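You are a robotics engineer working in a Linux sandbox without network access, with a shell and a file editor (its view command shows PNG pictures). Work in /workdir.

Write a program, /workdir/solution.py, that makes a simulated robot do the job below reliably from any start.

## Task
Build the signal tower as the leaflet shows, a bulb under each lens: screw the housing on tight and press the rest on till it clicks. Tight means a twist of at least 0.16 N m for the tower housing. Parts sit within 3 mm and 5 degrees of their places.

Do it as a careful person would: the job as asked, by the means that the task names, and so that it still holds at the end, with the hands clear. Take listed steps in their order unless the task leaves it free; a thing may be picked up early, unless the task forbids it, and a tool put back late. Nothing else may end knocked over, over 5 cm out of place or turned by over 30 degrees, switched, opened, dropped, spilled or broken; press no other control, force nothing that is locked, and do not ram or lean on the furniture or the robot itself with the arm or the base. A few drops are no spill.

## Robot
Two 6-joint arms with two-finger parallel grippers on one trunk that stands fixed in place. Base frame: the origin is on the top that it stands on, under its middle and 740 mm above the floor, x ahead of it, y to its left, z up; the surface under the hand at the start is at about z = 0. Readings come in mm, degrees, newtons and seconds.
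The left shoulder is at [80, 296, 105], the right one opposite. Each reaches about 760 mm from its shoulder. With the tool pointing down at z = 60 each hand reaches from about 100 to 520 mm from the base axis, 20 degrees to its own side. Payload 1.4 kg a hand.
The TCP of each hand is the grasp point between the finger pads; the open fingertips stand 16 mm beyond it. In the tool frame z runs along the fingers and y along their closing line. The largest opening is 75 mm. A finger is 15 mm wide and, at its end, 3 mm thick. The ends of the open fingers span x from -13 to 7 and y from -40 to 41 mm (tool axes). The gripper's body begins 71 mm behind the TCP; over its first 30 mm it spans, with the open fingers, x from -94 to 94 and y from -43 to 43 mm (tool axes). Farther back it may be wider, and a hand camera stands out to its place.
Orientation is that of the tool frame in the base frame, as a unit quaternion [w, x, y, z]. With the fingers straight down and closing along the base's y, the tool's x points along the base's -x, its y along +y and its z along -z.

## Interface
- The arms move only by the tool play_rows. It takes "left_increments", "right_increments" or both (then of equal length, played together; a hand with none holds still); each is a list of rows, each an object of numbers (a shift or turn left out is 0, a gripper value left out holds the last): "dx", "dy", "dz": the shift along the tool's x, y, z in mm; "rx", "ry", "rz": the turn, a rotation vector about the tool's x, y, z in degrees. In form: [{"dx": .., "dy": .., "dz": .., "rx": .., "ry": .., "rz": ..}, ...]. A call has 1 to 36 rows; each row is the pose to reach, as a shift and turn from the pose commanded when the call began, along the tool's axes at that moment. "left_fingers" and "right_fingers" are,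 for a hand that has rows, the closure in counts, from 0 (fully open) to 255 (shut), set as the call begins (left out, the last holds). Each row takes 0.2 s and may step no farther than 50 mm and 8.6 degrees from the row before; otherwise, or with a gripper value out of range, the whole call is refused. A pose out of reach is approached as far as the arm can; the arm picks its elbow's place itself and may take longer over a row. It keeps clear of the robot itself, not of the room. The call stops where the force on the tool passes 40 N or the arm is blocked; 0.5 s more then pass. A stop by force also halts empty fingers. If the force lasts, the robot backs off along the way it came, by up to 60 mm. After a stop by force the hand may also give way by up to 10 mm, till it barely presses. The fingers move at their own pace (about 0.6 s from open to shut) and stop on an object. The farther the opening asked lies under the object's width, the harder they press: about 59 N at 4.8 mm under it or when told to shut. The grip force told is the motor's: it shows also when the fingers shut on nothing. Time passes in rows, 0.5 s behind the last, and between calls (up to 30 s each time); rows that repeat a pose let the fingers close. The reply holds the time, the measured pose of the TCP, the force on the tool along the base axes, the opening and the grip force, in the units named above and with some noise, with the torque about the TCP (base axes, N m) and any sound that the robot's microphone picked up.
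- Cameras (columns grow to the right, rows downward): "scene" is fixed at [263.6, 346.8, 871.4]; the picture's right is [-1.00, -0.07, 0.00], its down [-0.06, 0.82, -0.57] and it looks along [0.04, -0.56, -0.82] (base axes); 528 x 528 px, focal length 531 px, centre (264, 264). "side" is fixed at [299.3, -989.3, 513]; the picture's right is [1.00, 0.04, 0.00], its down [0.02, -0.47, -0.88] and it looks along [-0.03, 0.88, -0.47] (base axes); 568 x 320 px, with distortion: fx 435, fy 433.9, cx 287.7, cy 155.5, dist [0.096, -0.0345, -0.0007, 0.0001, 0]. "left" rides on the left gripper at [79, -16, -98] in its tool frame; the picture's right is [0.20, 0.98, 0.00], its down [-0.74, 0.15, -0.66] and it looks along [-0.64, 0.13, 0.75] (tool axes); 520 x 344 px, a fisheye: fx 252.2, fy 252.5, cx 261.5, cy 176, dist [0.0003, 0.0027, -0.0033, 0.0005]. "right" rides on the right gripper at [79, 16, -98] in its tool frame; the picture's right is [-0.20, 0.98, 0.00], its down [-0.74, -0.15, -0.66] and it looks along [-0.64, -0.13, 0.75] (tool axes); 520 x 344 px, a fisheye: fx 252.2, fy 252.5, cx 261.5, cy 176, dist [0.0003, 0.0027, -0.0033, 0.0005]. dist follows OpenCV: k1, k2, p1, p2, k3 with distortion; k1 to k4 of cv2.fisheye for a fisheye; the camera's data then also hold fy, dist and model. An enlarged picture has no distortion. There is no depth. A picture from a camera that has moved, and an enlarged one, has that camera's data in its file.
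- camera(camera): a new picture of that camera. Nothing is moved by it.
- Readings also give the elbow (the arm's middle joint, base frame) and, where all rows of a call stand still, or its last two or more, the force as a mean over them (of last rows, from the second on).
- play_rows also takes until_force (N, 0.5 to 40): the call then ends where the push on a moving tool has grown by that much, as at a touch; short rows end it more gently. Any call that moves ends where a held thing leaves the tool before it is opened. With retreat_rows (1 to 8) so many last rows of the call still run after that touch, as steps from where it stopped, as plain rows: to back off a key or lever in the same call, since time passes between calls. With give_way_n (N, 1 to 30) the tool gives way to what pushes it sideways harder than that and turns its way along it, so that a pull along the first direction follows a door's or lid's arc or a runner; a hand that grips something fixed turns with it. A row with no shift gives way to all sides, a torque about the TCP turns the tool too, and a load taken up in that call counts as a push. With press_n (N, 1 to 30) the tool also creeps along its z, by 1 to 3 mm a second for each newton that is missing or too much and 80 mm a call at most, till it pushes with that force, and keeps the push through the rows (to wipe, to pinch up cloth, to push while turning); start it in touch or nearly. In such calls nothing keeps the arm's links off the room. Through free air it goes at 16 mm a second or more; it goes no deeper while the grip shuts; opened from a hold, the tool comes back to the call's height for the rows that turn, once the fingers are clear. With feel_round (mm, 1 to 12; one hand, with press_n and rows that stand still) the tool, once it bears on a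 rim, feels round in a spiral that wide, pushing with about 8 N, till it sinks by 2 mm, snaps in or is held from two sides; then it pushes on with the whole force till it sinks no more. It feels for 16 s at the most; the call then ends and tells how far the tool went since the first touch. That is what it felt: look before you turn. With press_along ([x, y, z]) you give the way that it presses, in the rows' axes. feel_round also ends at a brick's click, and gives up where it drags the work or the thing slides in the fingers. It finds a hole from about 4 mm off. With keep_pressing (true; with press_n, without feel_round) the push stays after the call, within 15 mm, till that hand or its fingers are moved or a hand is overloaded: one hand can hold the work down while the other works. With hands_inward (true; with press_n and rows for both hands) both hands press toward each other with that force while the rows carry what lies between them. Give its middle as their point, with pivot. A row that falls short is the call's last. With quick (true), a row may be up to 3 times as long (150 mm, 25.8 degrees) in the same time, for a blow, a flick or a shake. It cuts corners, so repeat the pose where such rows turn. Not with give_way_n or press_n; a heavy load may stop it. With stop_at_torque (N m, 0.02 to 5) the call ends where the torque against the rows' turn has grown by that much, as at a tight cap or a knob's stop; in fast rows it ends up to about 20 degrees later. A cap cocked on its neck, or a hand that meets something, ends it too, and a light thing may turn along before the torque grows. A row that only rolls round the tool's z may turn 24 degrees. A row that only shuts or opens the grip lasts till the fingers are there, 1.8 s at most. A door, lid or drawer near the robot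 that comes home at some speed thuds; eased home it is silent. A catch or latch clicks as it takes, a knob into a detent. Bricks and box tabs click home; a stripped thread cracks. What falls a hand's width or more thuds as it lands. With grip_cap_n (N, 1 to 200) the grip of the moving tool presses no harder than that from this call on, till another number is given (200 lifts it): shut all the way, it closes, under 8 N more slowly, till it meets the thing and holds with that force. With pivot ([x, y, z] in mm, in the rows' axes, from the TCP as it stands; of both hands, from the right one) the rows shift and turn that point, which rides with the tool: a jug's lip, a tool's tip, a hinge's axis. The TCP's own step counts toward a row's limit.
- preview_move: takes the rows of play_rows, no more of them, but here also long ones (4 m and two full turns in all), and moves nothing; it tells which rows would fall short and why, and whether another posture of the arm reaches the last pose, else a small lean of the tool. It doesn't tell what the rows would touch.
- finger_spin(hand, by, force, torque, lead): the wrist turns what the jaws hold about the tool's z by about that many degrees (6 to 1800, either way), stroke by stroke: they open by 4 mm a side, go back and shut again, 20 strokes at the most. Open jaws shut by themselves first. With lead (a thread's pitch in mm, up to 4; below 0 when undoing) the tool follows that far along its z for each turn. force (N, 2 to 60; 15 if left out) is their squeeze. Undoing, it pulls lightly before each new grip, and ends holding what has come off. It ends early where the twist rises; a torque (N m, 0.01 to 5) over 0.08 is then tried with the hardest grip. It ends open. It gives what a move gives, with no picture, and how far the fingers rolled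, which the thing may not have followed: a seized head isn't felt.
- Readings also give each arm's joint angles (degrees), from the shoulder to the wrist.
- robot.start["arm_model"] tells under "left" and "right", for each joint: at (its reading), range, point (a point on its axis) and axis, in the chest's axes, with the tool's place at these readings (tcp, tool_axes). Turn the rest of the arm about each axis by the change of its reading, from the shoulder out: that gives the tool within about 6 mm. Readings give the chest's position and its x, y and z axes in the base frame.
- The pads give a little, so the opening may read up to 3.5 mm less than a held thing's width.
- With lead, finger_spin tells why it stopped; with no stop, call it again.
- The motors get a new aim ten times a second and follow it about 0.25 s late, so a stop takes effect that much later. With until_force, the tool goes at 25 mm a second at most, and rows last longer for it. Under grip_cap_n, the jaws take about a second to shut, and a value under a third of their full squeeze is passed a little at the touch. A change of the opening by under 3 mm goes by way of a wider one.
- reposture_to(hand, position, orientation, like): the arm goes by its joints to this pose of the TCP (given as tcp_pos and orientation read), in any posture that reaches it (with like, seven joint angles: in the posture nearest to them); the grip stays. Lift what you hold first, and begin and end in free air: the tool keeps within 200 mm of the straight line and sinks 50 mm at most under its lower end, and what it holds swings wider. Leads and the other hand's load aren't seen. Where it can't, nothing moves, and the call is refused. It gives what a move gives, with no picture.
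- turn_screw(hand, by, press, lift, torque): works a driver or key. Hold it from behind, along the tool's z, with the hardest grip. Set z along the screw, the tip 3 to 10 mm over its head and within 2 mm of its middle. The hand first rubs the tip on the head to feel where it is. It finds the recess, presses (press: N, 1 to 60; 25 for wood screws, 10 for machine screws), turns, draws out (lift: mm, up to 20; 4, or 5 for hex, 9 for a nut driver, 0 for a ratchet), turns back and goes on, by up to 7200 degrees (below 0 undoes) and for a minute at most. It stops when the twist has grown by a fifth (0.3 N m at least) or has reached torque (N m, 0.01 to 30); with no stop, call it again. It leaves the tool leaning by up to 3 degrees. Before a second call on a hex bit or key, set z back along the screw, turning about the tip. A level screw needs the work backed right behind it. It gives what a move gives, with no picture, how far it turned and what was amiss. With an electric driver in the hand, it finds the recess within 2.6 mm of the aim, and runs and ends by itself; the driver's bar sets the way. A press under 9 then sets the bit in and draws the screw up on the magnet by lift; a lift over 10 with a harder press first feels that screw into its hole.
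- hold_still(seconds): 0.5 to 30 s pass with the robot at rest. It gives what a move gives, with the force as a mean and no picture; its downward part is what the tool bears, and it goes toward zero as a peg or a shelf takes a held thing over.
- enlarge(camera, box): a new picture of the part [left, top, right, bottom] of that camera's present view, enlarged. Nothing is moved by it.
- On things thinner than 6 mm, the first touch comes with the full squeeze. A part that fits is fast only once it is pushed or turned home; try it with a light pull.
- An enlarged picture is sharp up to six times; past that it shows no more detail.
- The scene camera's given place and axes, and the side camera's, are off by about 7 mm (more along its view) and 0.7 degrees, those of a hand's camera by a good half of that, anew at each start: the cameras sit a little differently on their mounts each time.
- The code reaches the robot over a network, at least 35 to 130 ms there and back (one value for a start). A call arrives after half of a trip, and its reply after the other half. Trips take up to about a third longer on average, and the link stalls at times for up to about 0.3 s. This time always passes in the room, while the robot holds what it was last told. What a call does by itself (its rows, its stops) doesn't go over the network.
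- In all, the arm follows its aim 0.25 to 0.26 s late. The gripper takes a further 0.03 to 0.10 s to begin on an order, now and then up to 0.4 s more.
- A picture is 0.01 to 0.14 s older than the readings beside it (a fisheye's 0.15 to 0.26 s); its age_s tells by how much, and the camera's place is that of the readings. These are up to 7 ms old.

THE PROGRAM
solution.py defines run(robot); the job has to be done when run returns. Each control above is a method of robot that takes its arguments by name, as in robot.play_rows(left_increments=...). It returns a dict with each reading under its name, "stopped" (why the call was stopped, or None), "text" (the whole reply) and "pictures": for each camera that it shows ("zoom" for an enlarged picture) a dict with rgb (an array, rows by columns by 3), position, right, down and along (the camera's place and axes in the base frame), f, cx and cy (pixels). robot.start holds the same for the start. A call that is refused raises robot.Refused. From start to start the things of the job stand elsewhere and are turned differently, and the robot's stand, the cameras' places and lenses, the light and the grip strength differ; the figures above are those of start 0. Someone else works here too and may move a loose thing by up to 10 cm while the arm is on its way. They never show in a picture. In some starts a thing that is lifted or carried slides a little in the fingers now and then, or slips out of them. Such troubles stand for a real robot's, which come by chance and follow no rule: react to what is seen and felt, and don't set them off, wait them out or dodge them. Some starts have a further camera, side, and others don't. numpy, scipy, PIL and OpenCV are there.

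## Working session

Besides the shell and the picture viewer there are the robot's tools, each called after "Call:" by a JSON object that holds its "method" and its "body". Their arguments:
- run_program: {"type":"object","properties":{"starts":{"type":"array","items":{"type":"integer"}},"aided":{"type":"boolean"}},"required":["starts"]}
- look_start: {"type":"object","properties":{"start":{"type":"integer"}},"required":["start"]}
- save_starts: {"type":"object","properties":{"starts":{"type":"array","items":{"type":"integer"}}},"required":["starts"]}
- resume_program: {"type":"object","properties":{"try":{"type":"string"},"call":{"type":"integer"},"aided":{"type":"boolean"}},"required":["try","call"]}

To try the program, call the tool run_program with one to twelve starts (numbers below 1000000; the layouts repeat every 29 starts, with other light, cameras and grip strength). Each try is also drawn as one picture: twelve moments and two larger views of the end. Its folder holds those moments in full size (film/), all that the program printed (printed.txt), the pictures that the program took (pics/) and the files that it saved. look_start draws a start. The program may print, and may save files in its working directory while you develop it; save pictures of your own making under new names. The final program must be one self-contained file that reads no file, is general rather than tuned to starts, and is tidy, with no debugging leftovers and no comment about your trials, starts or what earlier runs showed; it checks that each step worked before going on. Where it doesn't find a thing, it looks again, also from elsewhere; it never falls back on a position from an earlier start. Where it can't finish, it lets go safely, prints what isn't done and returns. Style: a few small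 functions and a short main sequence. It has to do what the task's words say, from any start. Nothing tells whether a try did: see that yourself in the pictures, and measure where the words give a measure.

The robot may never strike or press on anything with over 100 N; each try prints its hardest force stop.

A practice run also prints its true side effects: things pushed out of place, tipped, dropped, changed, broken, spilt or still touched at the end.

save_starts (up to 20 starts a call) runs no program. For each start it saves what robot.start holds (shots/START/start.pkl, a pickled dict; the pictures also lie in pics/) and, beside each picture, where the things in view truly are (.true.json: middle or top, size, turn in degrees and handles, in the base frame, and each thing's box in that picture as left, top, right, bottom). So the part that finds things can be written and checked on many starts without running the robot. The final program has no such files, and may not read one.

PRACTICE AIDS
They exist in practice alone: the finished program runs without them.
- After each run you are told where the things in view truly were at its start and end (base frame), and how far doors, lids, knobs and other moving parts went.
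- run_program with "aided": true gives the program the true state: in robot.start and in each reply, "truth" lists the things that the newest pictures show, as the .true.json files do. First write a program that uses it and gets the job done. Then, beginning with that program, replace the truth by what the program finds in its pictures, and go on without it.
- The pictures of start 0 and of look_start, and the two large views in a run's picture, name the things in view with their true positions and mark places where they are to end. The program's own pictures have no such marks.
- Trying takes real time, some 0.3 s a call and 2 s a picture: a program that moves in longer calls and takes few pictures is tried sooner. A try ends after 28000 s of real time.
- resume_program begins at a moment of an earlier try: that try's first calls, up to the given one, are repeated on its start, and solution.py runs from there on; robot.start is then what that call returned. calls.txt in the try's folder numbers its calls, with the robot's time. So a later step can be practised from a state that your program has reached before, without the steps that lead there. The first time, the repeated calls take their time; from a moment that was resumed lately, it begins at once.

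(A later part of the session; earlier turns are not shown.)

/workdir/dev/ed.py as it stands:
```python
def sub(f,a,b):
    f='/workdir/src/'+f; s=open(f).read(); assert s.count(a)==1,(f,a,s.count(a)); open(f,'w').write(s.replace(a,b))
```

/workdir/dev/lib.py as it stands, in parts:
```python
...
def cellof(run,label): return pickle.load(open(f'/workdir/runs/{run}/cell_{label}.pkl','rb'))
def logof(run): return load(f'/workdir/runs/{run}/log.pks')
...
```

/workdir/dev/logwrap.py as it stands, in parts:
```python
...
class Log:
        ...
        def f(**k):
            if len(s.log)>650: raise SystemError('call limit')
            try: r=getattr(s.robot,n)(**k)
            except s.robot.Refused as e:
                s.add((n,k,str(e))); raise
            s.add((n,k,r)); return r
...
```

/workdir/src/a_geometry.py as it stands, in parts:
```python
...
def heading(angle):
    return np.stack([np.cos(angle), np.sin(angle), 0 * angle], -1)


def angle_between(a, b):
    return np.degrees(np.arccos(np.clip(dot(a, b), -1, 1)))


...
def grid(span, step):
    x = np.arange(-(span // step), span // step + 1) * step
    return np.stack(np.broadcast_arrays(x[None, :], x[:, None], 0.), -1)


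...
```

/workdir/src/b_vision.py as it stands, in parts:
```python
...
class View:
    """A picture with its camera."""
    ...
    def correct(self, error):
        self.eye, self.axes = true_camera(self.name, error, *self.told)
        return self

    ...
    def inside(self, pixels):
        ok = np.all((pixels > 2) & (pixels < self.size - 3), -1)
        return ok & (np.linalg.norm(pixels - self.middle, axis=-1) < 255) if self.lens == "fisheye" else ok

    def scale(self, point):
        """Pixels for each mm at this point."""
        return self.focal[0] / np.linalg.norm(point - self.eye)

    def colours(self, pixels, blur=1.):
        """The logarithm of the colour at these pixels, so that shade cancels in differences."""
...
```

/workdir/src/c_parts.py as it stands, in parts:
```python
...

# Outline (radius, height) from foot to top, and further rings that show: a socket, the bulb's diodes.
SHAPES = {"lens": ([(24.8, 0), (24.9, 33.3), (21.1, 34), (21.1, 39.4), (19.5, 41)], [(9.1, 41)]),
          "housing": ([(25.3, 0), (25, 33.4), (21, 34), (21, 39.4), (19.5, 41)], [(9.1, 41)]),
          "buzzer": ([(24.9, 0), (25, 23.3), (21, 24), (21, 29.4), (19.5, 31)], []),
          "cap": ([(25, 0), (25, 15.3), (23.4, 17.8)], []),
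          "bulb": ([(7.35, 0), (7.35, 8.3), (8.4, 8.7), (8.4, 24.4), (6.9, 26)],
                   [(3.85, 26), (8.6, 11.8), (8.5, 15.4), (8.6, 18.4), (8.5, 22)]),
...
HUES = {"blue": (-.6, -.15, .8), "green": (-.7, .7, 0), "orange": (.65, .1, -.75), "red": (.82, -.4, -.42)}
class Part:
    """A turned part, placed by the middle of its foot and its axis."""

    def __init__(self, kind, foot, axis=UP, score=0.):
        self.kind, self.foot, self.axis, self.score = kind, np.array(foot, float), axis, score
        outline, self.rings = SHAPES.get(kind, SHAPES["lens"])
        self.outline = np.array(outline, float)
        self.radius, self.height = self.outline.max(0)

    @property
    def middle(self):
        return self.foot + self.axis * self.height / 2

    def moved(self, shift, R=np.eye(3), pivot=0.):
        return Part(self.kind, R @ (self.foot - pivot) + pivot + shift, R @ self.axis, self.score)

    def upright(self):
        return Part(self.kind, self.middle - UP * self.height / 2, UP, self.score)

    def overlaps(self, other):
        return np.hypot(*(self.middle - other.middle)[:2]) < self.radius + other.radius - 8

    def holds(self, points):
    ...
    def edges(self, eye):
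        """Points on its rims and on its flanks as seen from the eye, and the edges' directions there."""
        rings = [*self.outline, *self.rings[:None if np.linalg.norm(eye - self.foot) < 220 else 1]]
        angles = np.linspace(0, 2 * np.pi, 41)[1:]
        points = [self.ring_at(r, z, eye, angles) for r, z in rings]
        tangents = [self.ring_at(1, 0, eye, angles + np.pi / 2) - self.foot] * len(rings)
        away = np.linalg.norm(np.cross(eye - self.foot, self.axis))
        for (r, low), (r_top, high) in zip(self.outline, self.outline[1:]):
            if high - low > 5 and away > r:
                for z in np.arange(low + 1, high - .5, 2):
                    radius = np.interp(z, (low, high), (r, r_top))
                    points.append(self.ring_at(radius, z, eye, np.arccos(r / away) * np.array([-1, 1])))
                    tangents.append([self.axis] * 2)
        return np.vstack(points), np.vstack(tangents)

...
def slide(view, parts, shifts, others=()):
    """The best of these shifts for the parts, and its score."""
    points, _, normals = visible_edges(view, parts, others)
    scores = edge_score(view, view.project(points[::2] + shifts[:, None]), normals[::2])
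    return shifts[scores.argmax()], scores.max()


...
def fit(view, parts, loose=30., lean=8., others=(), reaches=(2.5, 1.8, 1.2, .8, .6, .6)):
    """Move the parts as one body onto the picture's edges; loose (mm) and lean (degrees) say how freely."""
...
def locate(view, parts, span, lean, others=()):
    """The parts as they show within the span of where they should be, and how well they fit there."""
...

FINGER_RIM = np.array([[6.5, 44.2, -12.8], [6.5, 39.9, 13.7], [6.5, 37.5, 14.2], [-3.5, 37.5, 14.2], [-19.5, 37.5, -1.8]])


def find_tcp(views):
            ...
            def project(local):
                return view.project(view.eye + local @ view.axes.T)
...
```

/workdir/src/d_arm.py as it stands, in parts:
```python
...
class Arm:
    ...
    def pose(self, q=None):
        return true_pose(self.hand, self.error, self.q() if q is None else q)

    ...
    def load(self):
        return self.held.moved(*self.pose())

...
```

View /workdir/v/a.png

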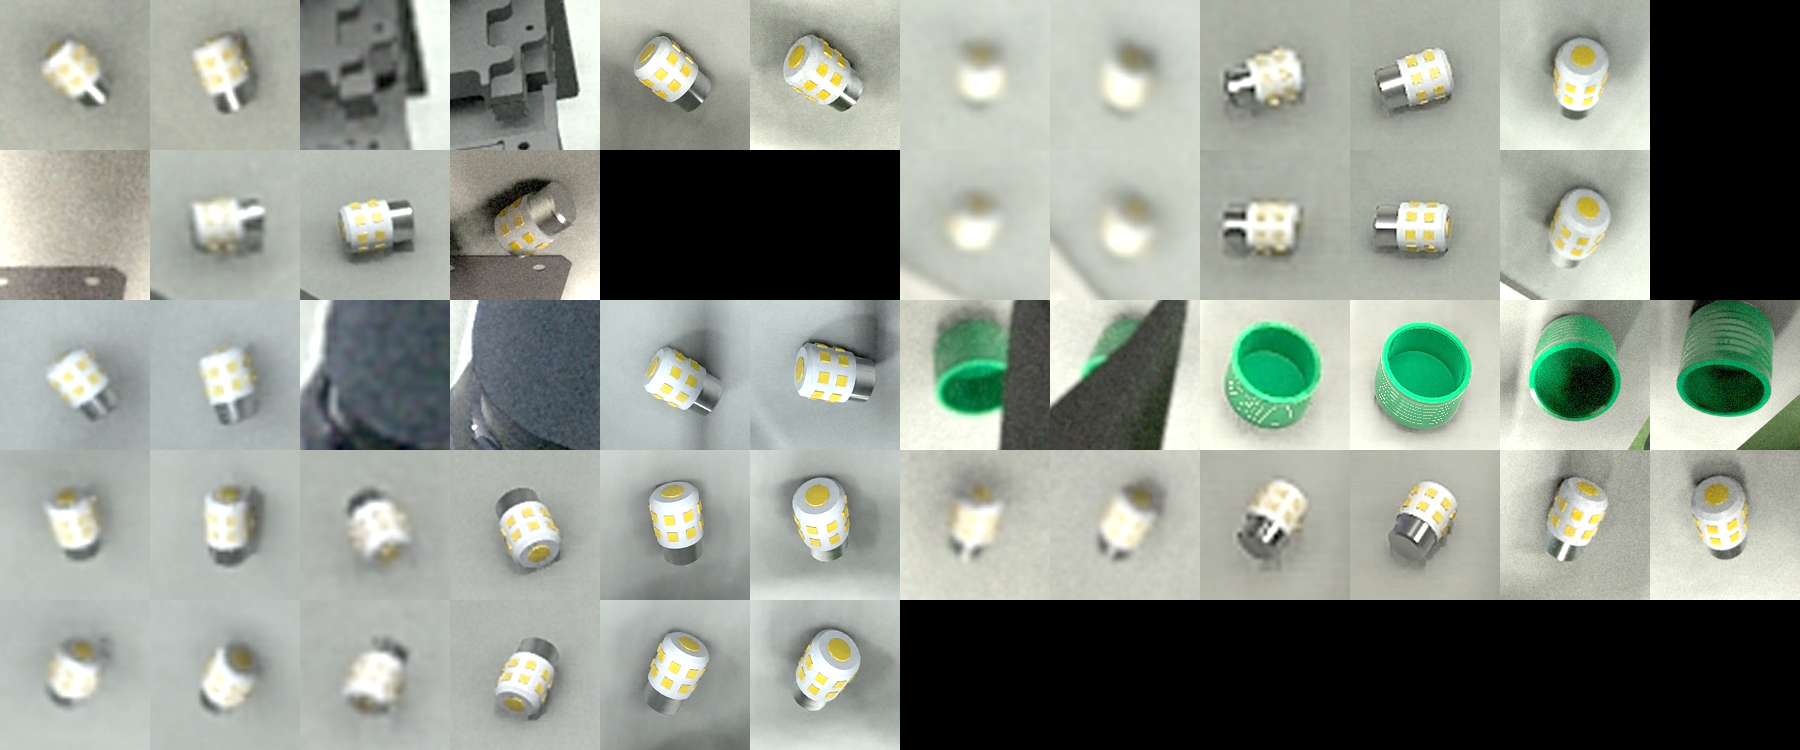

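View /workdir/v/b.png

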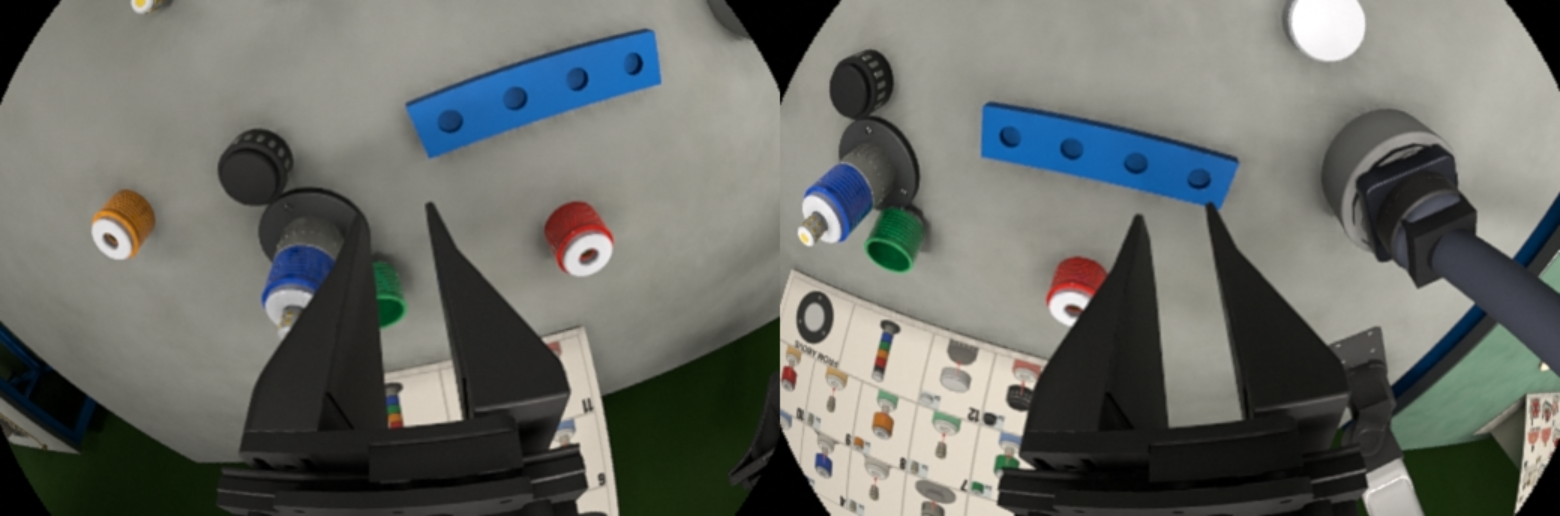

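```bash
cd /workdir/dev; python3 - <<'E'
from ed import sub
sub('c_parts.py','''# Outline (radius, height) from foot to top, and further rings that show: a socket, the bulb's diodes.
SHAPES = {"lens": ([(24.8, 0), (24.9, 33.3), (21.1, 34), (21.1, 39.4), (19.5, 41)], [(9.1, 41)]),
          "housing": ([(25.3, 0), (25, 33.4), (21, 34), (21, 39.4), (19.5, 41)], [(9.1, 41)]),
          "buzzer": ([(24.9, 0), (25, 23.3), (21, 24), (21, 29.4), (19.5, 31)], []),
          "cap": ([(25, 0), (25, 15.3), (23.4, 17.8)], []),
''','''# Outline (radius, height) from foot to top, and further rings that show: the hollow foot, a socket, the diodes.
SHAPES = {"lens": ([(24.8, 0), (24.9, 33.3), (21.1, 34), (21.1, 39.4), (19.5, 41)], [(21.6, 0), (9.1, 41)]),
          "housing": ([(25.3, 0), (25, 33.4), (21, 34), (21, 39.4), (19.5, 41)], [(21, 0), (9.1, 41)]),
          "buzzer": ([(24.9, 0), (25, 23.3), (21, 24), (21, 29.4), (19.5, 31)], [(21.6, 0)]),
          "cap": ([(25, 0), (25, 15.3), (23.4, 17.8)], [(21.6, 0)]),
''')
sub('c_parts.py','''        rings = [*self.outline, *self.rings[:None if np.linalg.norm(eye - self.foot) < 220 else 1]]
''','''        blurred = self.kind == "bulb" and np.linalg.norm(eye - self.foot) > 220
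        rings = [*self.outline, *self.rings[:1 if blurred else None]]
''')
sub('c_parts.py','''

FINGER_RIM =''','''

def resting(kind, place, axis):
    """A part that rests on the table with its middle over this place and this axis."""
    part = Part(kind, (0, 0, 0), axis)
    return part.moved(place * [1, 1, 0] - part.middle + part.depth * UP)


def any_pose(view, kind, place, span, others=()):
    """The part as it best fits the view round this place: upright, upside down or on its side."""
    shifts = grid(span, max(1., span / 9)).reshape(-1, 3)
    poses = [resting(kind, place, axis) for axis in (UP, -UP, *heading(np.radians(np.arange(0, 360, 20))))]
    slid = sorted(((*slide(view, [pose], shifts, others), pose) for pose in poses), key=lambda found: -found[1])
    (part,), score = max((fit(view, [pose.moved(shift)], 2, 8, others) for shift, _, pose in slid[:5]), key=lambda f: f[1])
    return Part(kind, part.foot, part.axis, score)


def coloured_like(view, part):
    """Whether the colour at a part's middle, against the table round it, suits its kind."""
    inner, outer = (grid(4, 1).reshape(-1, 3) * size / 4 for size in (min(part.radius, part.height / 2) * .7, 70))
    tint = view.colours(view.project(part.middle + inner)).mean(0) - np.median(view.colours(view.project(part.middle * [1, 1, 0] + outer)), 0)
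    hue = tint - tint.mean()
    if part.kind in HUES:
        return hue @ HUES[part.kind] > max(.2, .85 * np.linalg.norm(hue))
    if part.kind == "bulb":
        return .04 < hue @ HUES["orange"] < .4 and tint.mean() > -.4
    return np.linalg.norm(hue) < .15 and (tint.mean() < -.5) == (part.kind == "buzzer")


def blobs(view, kind, middle, span):
    """Places where something of a part's size stands out from the table, the clearest first."""
    model = Part(kind, (0, 0, 0))
    step = model.radius / 6
    places = grid(span, step) + middle * [1, 1, 0] + model.radius * .8 * UP
    flat = np.uint8(view.colours(view.project(places)) * 45)
    unlike = np.linalg.norm(flat - cv2.medianBlur(flat, 41).astype(float), axis=-1)
    unlike = cv2.GaussianBlur(np.minimum(unlike, 15), (0, 0), 4) - cv2.GaussianBlur(np.minimum(unlike, 15), (0, 0), 10)
    peaks = (unlike == cv2.dilate(unlike, np.ones((9, 9)))) & (unlike > 1.5) & view.inside(view.project(places))
    return places[peaks][np.argsort(-unlike[peaks])]


FINGER_RIM =''')
sub('c_parts.py','''    def moved(self''','''    @property
    def depth(self):
        """How far it reaches below its middle."""
        return self.height / 2 * abs(self.axis[2]) + self.radius * np.hypot(*self.axis[:2])

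    def moved(self''')
E
cat > t48.py <<'E'
from lib import *
D=pickle.load(open('drops.pkl','rb'))
L=logof('023_start4'); D.append(dict(run='023_start4',label='04',kind='green',t=dict(centre=[376,-154,25],yaw=-88,tilt=166),pics=[(i,'camera','right',L[i][2]['pictures']['right']) for i in (172,174)]))
ims=[]
for d in D:
    cell=cellof(d['run'],d['label']); c=np.array(d['t']['centre'],float); print(d['run'],d['kind'],d['t']['centre'],d['t']['yaw'])
    for k,n,cam,pic in d['pics'][-6:]:
        v=View(cam,pic).correct(cell.errors[cam]); t0=time.time()
        if not v.inside(v.project(c)): continue
        B=blobs(v,d['kind'],c+[20,-30,0],200); t1=time.time()
        e=np.linalg.norm((B-c)[:,:2],axis=1) if len(B) else np.array([999]); j=e.argmin()
        if e[j]>25: print('   ',k,n,cam,'no blob',len(B)); continue
        p=any_pose(v,d['kind'],B[j],Part(d['kind'],c).radius*.4+4,cell.tower)
        print('   ',k,n,cam,f'scale {v.scale(c):.1f} blob {j}/{len(B)} err {e[j]:.0f}',(p.middle-c).round(),'yaw',round(np.degrees(np.arctan2(p.axis[1],p.axis[0]))),'tilt',round(angle_between(p.axis,UP)),round(p.score,2),coloured_like(v,p),f'{t1-t0:.1f} {time.time()-t1:.1f}s')
E
python3 t48.py
```

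```text
025_start2 bulb [321.0, 370.0, 9.0] 157.0
    232 camera left scale 0.9 blob 5/40 err 1 [-2. -1. -1.] yaw -116 tilt 87 0.56 True 0.1 0.3s
    234 camera left scale 0.8 blob 1/17 err 4 [ 2.  0. -0.] yaw -111 tilt 99 0.62 True 0.1 0.2s
    236 enlarge scene scale 0.6 blob 60/67 err 12 [-5. 10.  3.] yaw 42 tilt 7 0.57 True 0.0 0.2s
    237 enlarge scene scale 1.6 blob 50/55 err 11 [-2. 10.  4.] yaw 146 tilt 176 0.52 True 0.0 0.3s
    239 enlarge left scale 3.6 blob 3/8 err 2 [ 1. -1. -0.] yaw -113 tilt 89 0.68 True 0.0 0.3s
    241 enlarge left scale 3.3 blob 6/18 err 11 [ 1. -1.  0.] yaw -115 tilt 90 0.61 True 0.0 0.3s
025_start2 bulb [47.0, 165.0, 9.0] -41.0
    280 camera right scale 1.2 blob 0/28 err 19 [-17. -16.  -0.] yaw -177 tilt 86 0.33 False 0.1 0.4s
    285 enlarge scene scale 0.6 blob 9/53 err 7 [1. 3. 3.] yaw -85 tilt 173 0.54 False 0.0 0.2s
    286 enlarge scene scale 1.6 blob 4/39 err 5 [ 1. -1. -1.] yaw 53 tilt 86 0.56 True 0.0 0.2s
    288 enlarge right scale 3.3 blob 9/14 err 14 [-1.  6. -1.] yaw -119 tilt 87 0.39 True 0.0 0.3s
025_start12 bulb [158.0, -466.0, 9.0] -124.0
    227 camera right scale 1.0 blob 6/22 err 3 [ 4. -3. -1.] yaw 143 tilt 93 0.66 True 0.0 0.2s
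    229 camera right scale 0.9 blob 2/12 err 2 [ 4. -3. -1.] yaw 148 tilt 97 0.67 True 0.0 0.2s
    231 enlarge scene scale 0.4 blob 25/45 err 21 [25. 10. -1.] yaw 41 tilt 90 0.72 True 0.0 0.2s
    232 enlarge scene scale 1.6 blob 41/42 err 22 [ -9. -22.   4.] yaw 59 tilt 179 0.3 False 0.0 0.2s
    234 enlarge right scale 3.6 blob 4/14 err 5 [ 3. -4. -1.] yaw 145 tilt 89 0.59 True 0.0 0.3s
    236 enlarge right scale 3.3 blob 5/14 err 9 [ 3. -2. -1.] yaw 145 tilt 89 0.65 True 0.0 0.3s
025_start12 bulb [339.0, 124.0, 9.0] -99.0
    254 camera left scale 0.8 blob 5/45 err 7 [ 0. -1. -1.] yaw -3 tilt 90 0.56 True 0.0 0.2s
    256 camera left scale 0.8 blob 4/32 err 9 [ 1.  0. -2.] yaw 1 tilt 98 0.52 True 0.0 0.2s
    258 enlarge scene scale 0.5 blob 3/44 err 2 [ 1. -1.  4.] yaw 137 tilt 5 0.62 False 0.0 0.2s
    259 enlarge scene scale 1.6 blob 1/26 err 5 [-0.  1. -0.] yaw 177 tilt 91 0.62 True 0.0 0.2s
    261 enlarge left scale 3.5 blob 0/11 err 5 [-0.  1.  0.] yaw 171 tilt 88 0.69 True 0.0 0.3s
    263 enlarge left scale 3.3 blob 10/25 err 11 [-3.  5. -0.] yaw -100 tilt 90 0.37 True 0.0 0.4s
025_start12 bulb [353.0, 27.0, 9.0] 39.0
    279 camera left scale 0.7 blob 4/48 err 7 [-2. -0. -1.] yaw 126 tilt 91 0.66 True 0.1 0.3s
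    281 camera left scale 0.7 blob 3/35 err 9 [2. 1. 0.] yaw 121 tilt 90 0.64 True 0.0 0.3s
    283 enlarge scene scale 0.5 blob 2/43 err 4 [-1. -0. -0.] yaw 123 tilt 88 0.6 True 0.0 0.3s
    284 enlarge scene scale 1.6 blob 2/33 err 7 [-0. -1. -1.] yaw 129 tilt 90 0.68 True 0.0 0.3s
    286 enlarge left scale 3.5 blob 2/10 err 6 [ 0. -0. -1.] yaw 130 tilt 90 0.69 True 0.0 0.3s
    288 enlarge left scale 3.3 blob 9/33 err 10 [-1. -0. -0.] yaw 129 tilt 89 0.73 True 0.0 0.2s
025_start14 bulb [546.0, 325.0, 9.0] -83.0
    179 camera left scale 0.6 blob 5/48 err 10 [16.  8. -0.] yaw -159 tilt 88 0.55 False 0.0 0.2s
    181 camera left scale 0.6 blob 7/39 err 13 [20.  2. -0.] yaw -177 tilt 89 0.6 True 0.0 0.3s
    183 enlarge scene scale 0.6 blob 6/49 err 2 [-1.  5.  4.] yaw -42 tilt 177 0.57 True 0.0 0.2s
    184 enlarge scene scale 1.6 blob 4/31 err 1 [ 4.  1. -1.] yaw -174 tilt 89 0.59 True 0.0 0.2s
    186 enlarge left scale 3.3 blob 11/18 err 18 [-6.  5. -1.] yaw -81 tilt 90 0.33 True 0.0 0.2s
025_start14 bulb [564.0, 217.0, 9.0] -105.0
    249 camera left scale 0.5 blob 2/52 err 12 [19. -1. -1.] yaw -179 tilt 93 0.59 False 0.0 0.2s
    251 camera left scale 0.5 blob 1/39 err 14 [-19.   6.   5.] yaw 176 tilt 5 0.67 True 0.0 0.2s
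    253 enlarge scene scale 0.6 blob 6/59 err 5 [ 6. -3. -0.] yaw 164 tilt 102 0.63 True 0.0 0.2s
    254 enlarge scene scale 1.6 blob 5/39 err 3 [ 4. -1. -1.] yaw 165 tilt 89 0.53 True 0.0 0.2s
    256 enlarge left scale 3.3 blob 14/27 err 17 [-8. -1.  4.] yaw -27 tilt 176 0.35 True 0.0 0.2s
025_start17 green [294.0, 561.0, 21.0] -143.0
    55 camera left scale 0.8 blob 3/11 err 13 [-1. -0. -1.] yaw 127 tilt 180 0.69 True 0.0 0.3s
    57 camera left scale 0.8 blob 3/7 err 22 [-5. -8.  4.] yaw -56 tilt 93 0.63 False 0.0 0.3s
    59 enlarge scene scale 0.6 blob 1/11 err 9 [ 0. -3. -0.] yaw 171 tilt 179 0.94 True 0.0 0.2s
    60 enlarge scene scale 1.6 blob 0/10 err 9 [ 0. -2. -1.] yaw 62 tilt 178 0.9 True 0.0 0.2s
    62 enlarge left scale 3.6 blob 0/3 err 1 [-0. -1.  0.] yaw 64 tilt 179 0.81 True 0.0 0.3s
    64 enlarge left no blob 5
025_start17 bulb [314.0, 471.0, 9.0] -60.0
    178 camera left scale 0.8 blob 6/33 err 3 [-1. -3. -0.] yaw -144 tilt 88 0.59 True 0.0 0.2s
    180 camera left scale 0.8 blob 2/24 err 5 [-1. -1. -0.] yaw -145 tilt 93 0.74 True 0.0 0.2s
    182 enlarge scene scale 0.6 blob 0/33 err 10 [ 0. -3.  0.] yaw -144 tilt 90 0.65 False 0.0 0.2s
    183 enlarge scene scale 1.6 blob 1/24 err 9 [-0. -3. -1.] yaw -145 tilt 92 0.63 True 0.0 0.2s
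    185 enlarge left scale 3.5 blob 0/13 err 1 [-1. -2.  0.] yaw -149 tilt 90 0.65 True 0.0 0.2s
    187 enlarge left scale 3.3 blob 1/20 err 12 [ 6.  2. -1.] yaw -159 tilt 86 0.39 True 0.0 0.3s
023_start4 green [376, -154, 25] -88
    172 camera right no blob 10
    174 camera right scale 0.7 blob 3/13 err 14 [-0.  1. -5.] yaw 149 tilt 178 0.59 True 0.0 0.3s
```

```bash
cd /workdir/dev; python3 - <<'E'
import re
s=open('../src/c_parts.py').read()
a=s.index('def any_pose'); b=s.index('FINGER_RIM =')
s=s[:a]+'''def any_pose(view, kind, place, others):
    """The part as it best fits the view round this place: upright, upside down or on its side."""
    shifts = grid(9, 1).reshape(-1, 3) * (1 if kind == "bulb" else 2)
    poses = [resting(kind, place, axis) for axis in (UP, -UP, *heading(np.radians(np.arange(0, 360, 20))))]
    slid = sorted(((*slide(view, [pose], shifts, others), pose) for pose in poses), key=lambda found: -found[1])
    fits = [fit(view, [pose.moved(shift)], 2, 8, others) for shift, _, pose in slid[:8]]
    (part,), score = max(fits, key=lambda found: found[1])
    return Part(kind, part.foot, part.axis, score)


def blobs(view, kind, middle, span):
    """Places where something of this kind's size and colour stands out from the table, the clearest first."""
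    model = Part(kind, (0, 0, 0))
    places = grid(span + 5 * model.radius, model.radius / 6) + middle * [1, 1, 0] + model.radius * UP
    flat = np.uint8(view.colours(view.project(places)) * 45)
    tint = (flat.astype(float) - cv2.medianBlur(flat, 41)) / 45
    hue = (.4, .4, -.8) if kind == "bulb" else HUES.get(kind)
    unlike = np.clip(np.linalg.norm(tint, axis=-1) if hue is None else tint @ hue, 0, .5)
    unlike = cv2.GaussianBlur(unlike, (0, 0), 4) - cv2.GaussianBlur(unlike, (0, 0), 10)
    peaks = (unlike == cv2.dilate(unlike, np.ones((9, 9)))) & (unlike > (.015 if kind == "bulb" else .06))
    peaks &= view.inside(view.project(places)) & (np.linalg.norm((places - middle)[..., :2], axis=-1) < span)
    return places[peaks][np.argsort(-unlike[peaks])]


'''+s[b:]
open('../src/c_parts.py','w').write(s)
s=open('t48.py').read().replace("Part(d['kind'],c).radius*.4+4,","").replace("coloured_like(v,p)","'flip',round(locate(v,[Part(p.kind,p.foot+p.axis*p.height,-p.axis)],3,5)[1],2)")
open('t48.py','w').write(s)
E
python3 t48.py
```

```text
025_start2 bulb [321.0, 370.0, 9.0] 157.0
    232 camera left scale 0.9 blob 1/9 err 4 [ 2.  2. -0.] yaw -101 tilt 103 0.6 flip 0.49 0.1 0.6s
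    234 camera left scale 0.8 blob 0/5 err 6 [-9. -2.  4.] yaw 105 tilt 175 0.54 flip 0.53 0.1 0.4s
    236 enlarge scene no blob 10
    237 enlarge scene no blob 13
    239 enlarge left scale 3.6 blob 0/5 err 4 [ 1. -1. -1.] yaw -113 tilt 89 0.68 flip 0.48 0.1 0.6s
    241 enlarge left scale 3.3 blob 2/3 err 3 [ 0. -0. -0.] yaw -114 tilt 88 0.65 flip 0.48 0.1 0.5s
025_start2 bulb [47.0, 165.0, 9.0] -41.0
    280 camera right no blob 3
    285 enlarge scene scale 0.6 blob 7/12 err 9 [-3. 10.  4.] yaw 178 tilt 5 0.57 flip 0.57 0.1 0.5s
    286 enlarge scene scale 1.6 blob 4/10 err 5 [-2.  2. -0.] yaw 45 tilt 85 0.54 flip 0.48 0.1 0.4s
    288 enlarge right scale 3.3 blob 0/2 err 11 [-2.  2. -1.] yaw 56 tilt 91 0.38 flip 0.38 0.1 0.8s
025_start12 bulb [158.0, -466.0, 9.0] -124.0
    227 camera right scale 1.0 blob 1/2 err 3 [ 4. -3. -1.] yaw 143 tilt 93 0.66 flip 0.52 0.1 0.6s
    229 camera right scale 0.9 blob 2/5 err 2 [ 3. -4. -1.] yaw 147 tilt 98 0.69 flip 0.48 0.1 0.6s
    231 enlarge scene no blob 7
    232 enlarge scene scale 1.6 blob 11/12 err 25 [20. 21. -1.] yaw 34 tilt 88 0.44 flip 0.41 0.1 0.5s
    234 enlarge right scale 3.6 blob 0/1 err 2 [ 3. -4. -1.] yaw 146 tilt 89 0.59 flip 0.42 0.1 0.7s
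    236 enlarge right scale 3.3 blob 0/2 err 5 [ 3. -2. -1.] yaw 145 tilt 89 0.65 flip 0.47 0.1 0.6s
025_start12 bulb [339.0, 124.0, 9.0] -99.0
    254 camera left scale 0.8 blob 6/13 err 2 [-1.  0. -0.] yaw 165 tilt 88 0.61 flip 0.56 0.1 0.6s
    256 camera left scale 0.8 blob 5/11 err 6 [ 0.  1. -1.] yaw 166 tilt 84 0.56 flip 0.49 0.1 0.6s
    258 enlarge scene scale 0.5 blob 7/10 err 14 [-3.  0.  1.] yaw 174 tilt 96 0.67 flip 0.53 0.1 0.5s
    259 enlarge scene scale 1.6 blob 6/13 err 1 [-1.  1. -0.] yaw 176 tilt 90 0.62 flip 0.56 0.1 0.4s
    261 enlarge left scale 3.5 blob 0/3 err 1 [-0.  1.  0.] yaw 171 tilt 88 0.69 flip 0.5 0.1 0.7s
    263 enlarge left scale 3.3 blob 4/6 err 5 [-1. -0. -0.] yaw 171 tilt 89 0.7 flip 0.55 0.1 0.7s
025_start12 bulb [353.0, 27.0, 9.0] 39.0
    279 camera left scale 0.7 blob 6/13 err 5 [-2. -0. -1.] yaw 126 tilt 91 0.66 flip 0.47 0.1 0.6s
    281 camera left scale 0.7 blob 4/12 err 8 [2. 0. 0.] yaw 125 tilt 91 0.71 flip 0.52 0.1 0.5s
    283 enlarge scene scale 0.5 blob 9/10 err 8 [-12.   3.   4.] yaw 93 tilt 4 0.64 flip 0.54 0.1 0.4s
    284 enlarge scene scale 1.6 blob 5/18 err 1 [-0. -0. -1.] yaw 130 tilt 88 0.68 flip 0.53 0.1 0.6s
    286 enlarge left scale 3.5 blob 0/1 err 1 [-0. -1. -1.] yaw 129 tilt 90 0.68 flip 0.51 0.1 0.7s
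    288 enlarge left scale 3.3 blob 2/6 err 7 [-1. -0. -0.] yaw 129 tilt 89 0.74 flip 0.5 0.1 0.7s
025_start14 bulb [546.0, 325.0, 9.0] -83.0
    179 camera left scale 0.6 blob 5/17 err 14 [-20.   0.   4.] yaw -158 tilt 5 0.68 flip 0.59 0.1 0.6s
    181 camera left scale 0.6 blob 6/14 err 11 [-18.   2.   4.] yaw 160 tilt 6 0.7 flip 0.55 0.1 0.6s
    183 enlarge scene scale 0.6 blob 6/13 err 8 [-1.  5.  4.] yaw -178 tilt 177 0.59 flip 0.58 0.1 0.6s
    184 enlarge scene scale 1.6 blob 4/18 err 2 [-1.  6.  4.] yaw -47 tilt 174 0.54 flip 0.46 0.1 0.5s
    186 enlarge left scale 3.3 blob 2/9 err 9 [-1.  2. -0.] yaw 2 tilt 91 0.45 flip 0.7 0.1 0.7s
025_start14 bulb [564.0, 217.0, 9.0] -105.0
    249 camera left scale 0.5 blob 4/7 err 11 [18. -1. -0.] yaw -179 tilt 93 0.59 flip 0.54 0.1 0.6s
    251 camera left scale 0.5 blob 2/6 err 13 [-19.   7.   5.] yaw 173 tilt 6 0.67 flip 0.53 0.1 0.6s
    253 enlarge scene scale 0.6 blob 7/14 err 7 [2. 8. 4.] yaw 25 tilt 177 0.62 flip 0.6 0.1 0.6s
    254 enlarge scene scale 1.6 blob 4/14 err 2 [ 4. -1. -1.] yaw 164 tilt 89 0.53 flip 0.46 0.1 0.5s
    256 enlarge left scale 3.3 blob 2/6 err 9 [ 1.  0. -1.] yaw 161 tilt 92 0.44 flip 0.47 0.1 0.8s
025_start17 green [294.0, 561.0, 21.0] -143.0
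    55 camera left scale 0.8 blob 0/1 err 11 [ 0. -1. -1.] yaw -12 tilt 179 0.69 flip 0.61 0.0 0.7s
    57 camera left scale 0.8 blob 2/3 err 19 [-4. -7.  4.] yaw -55 tilt 92 0.63 flip 0.57 0.0 0.8s
    59 enlarge scene scale 0.6 blob 0/1 err 5 [-0. -3. -1.] yaw 130 tilt 178 0.94 flip 0.76 0.0 0.7s
    60 enlarge scene scale 1.6 blob 0/1 err 7 [-1. -3. -1.] yaw -180 tilt 179 0.92 flip 0.66 0.0 0.7s
    62 enlarge left scale 3.6 blob 0/1 err 6 [-0. -1.  0.] yaw 58 tilt 179 0.82 flip 0.58 0.0 0.5s
    64 enlarge left scale 3.4 blob 0/1 err 22 [-1. -1. -1.] yaw 125 tilt 180 0.86 flip 0.57 0.0 0.6s
025_start17 bulb [314.0, 471.0, 9.0] -60.0
    178 camera left scale 0.8 blob 5/9 err 3 [-1. -2. -0.] yaw -144 tilt 88 0.58 flip 0.44 0.1 0.6s
    180 camera left scale 0.8 blob 4/7 err 14 [-10.  -4.   5.] yaw -168 tilt 9 0.65 flip 0.65 0.1 0.6s
    182 enlarge scene scale 0.6 blob 2/8 err 10 [-0. -3. -1.] yaw -144 tilt 89 0.65 flip 0.56 0.1 0.6s
    183 enlarge scene scale 1.6 blob 2/7 err 9 [-0. -3. -1.] yaw -145 tilt 92 0.63 flip 0.5 0.1 0.6s
    185 enlarge left scale 3.5 blob 0/2 err 2 [-1. -2. -0.] yaw -149 tilt 89 0.65 flip 0.46 0.1 0.6s
    187 enlarge left scale 3.3 blob 4/9 err 6 [-1. -2. -1.] yaw -149 tilt 89 0.68 flip 0.52 0.1 0.6s
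023_start4 green [376, -154, 25] -88
    172 camera right scale 0.8 blob 1/4 err 17 [-10.  34.  -0.] yaw -57 tilt 88 0.56 flip 0.55 0.0 0.6s
    174 camera right scale 0.7 blob 0/3 err 16 [ 8. -0. -1.] yaw 19 tilt 91 0.67 flip 0.55 0.0 0.7s
```

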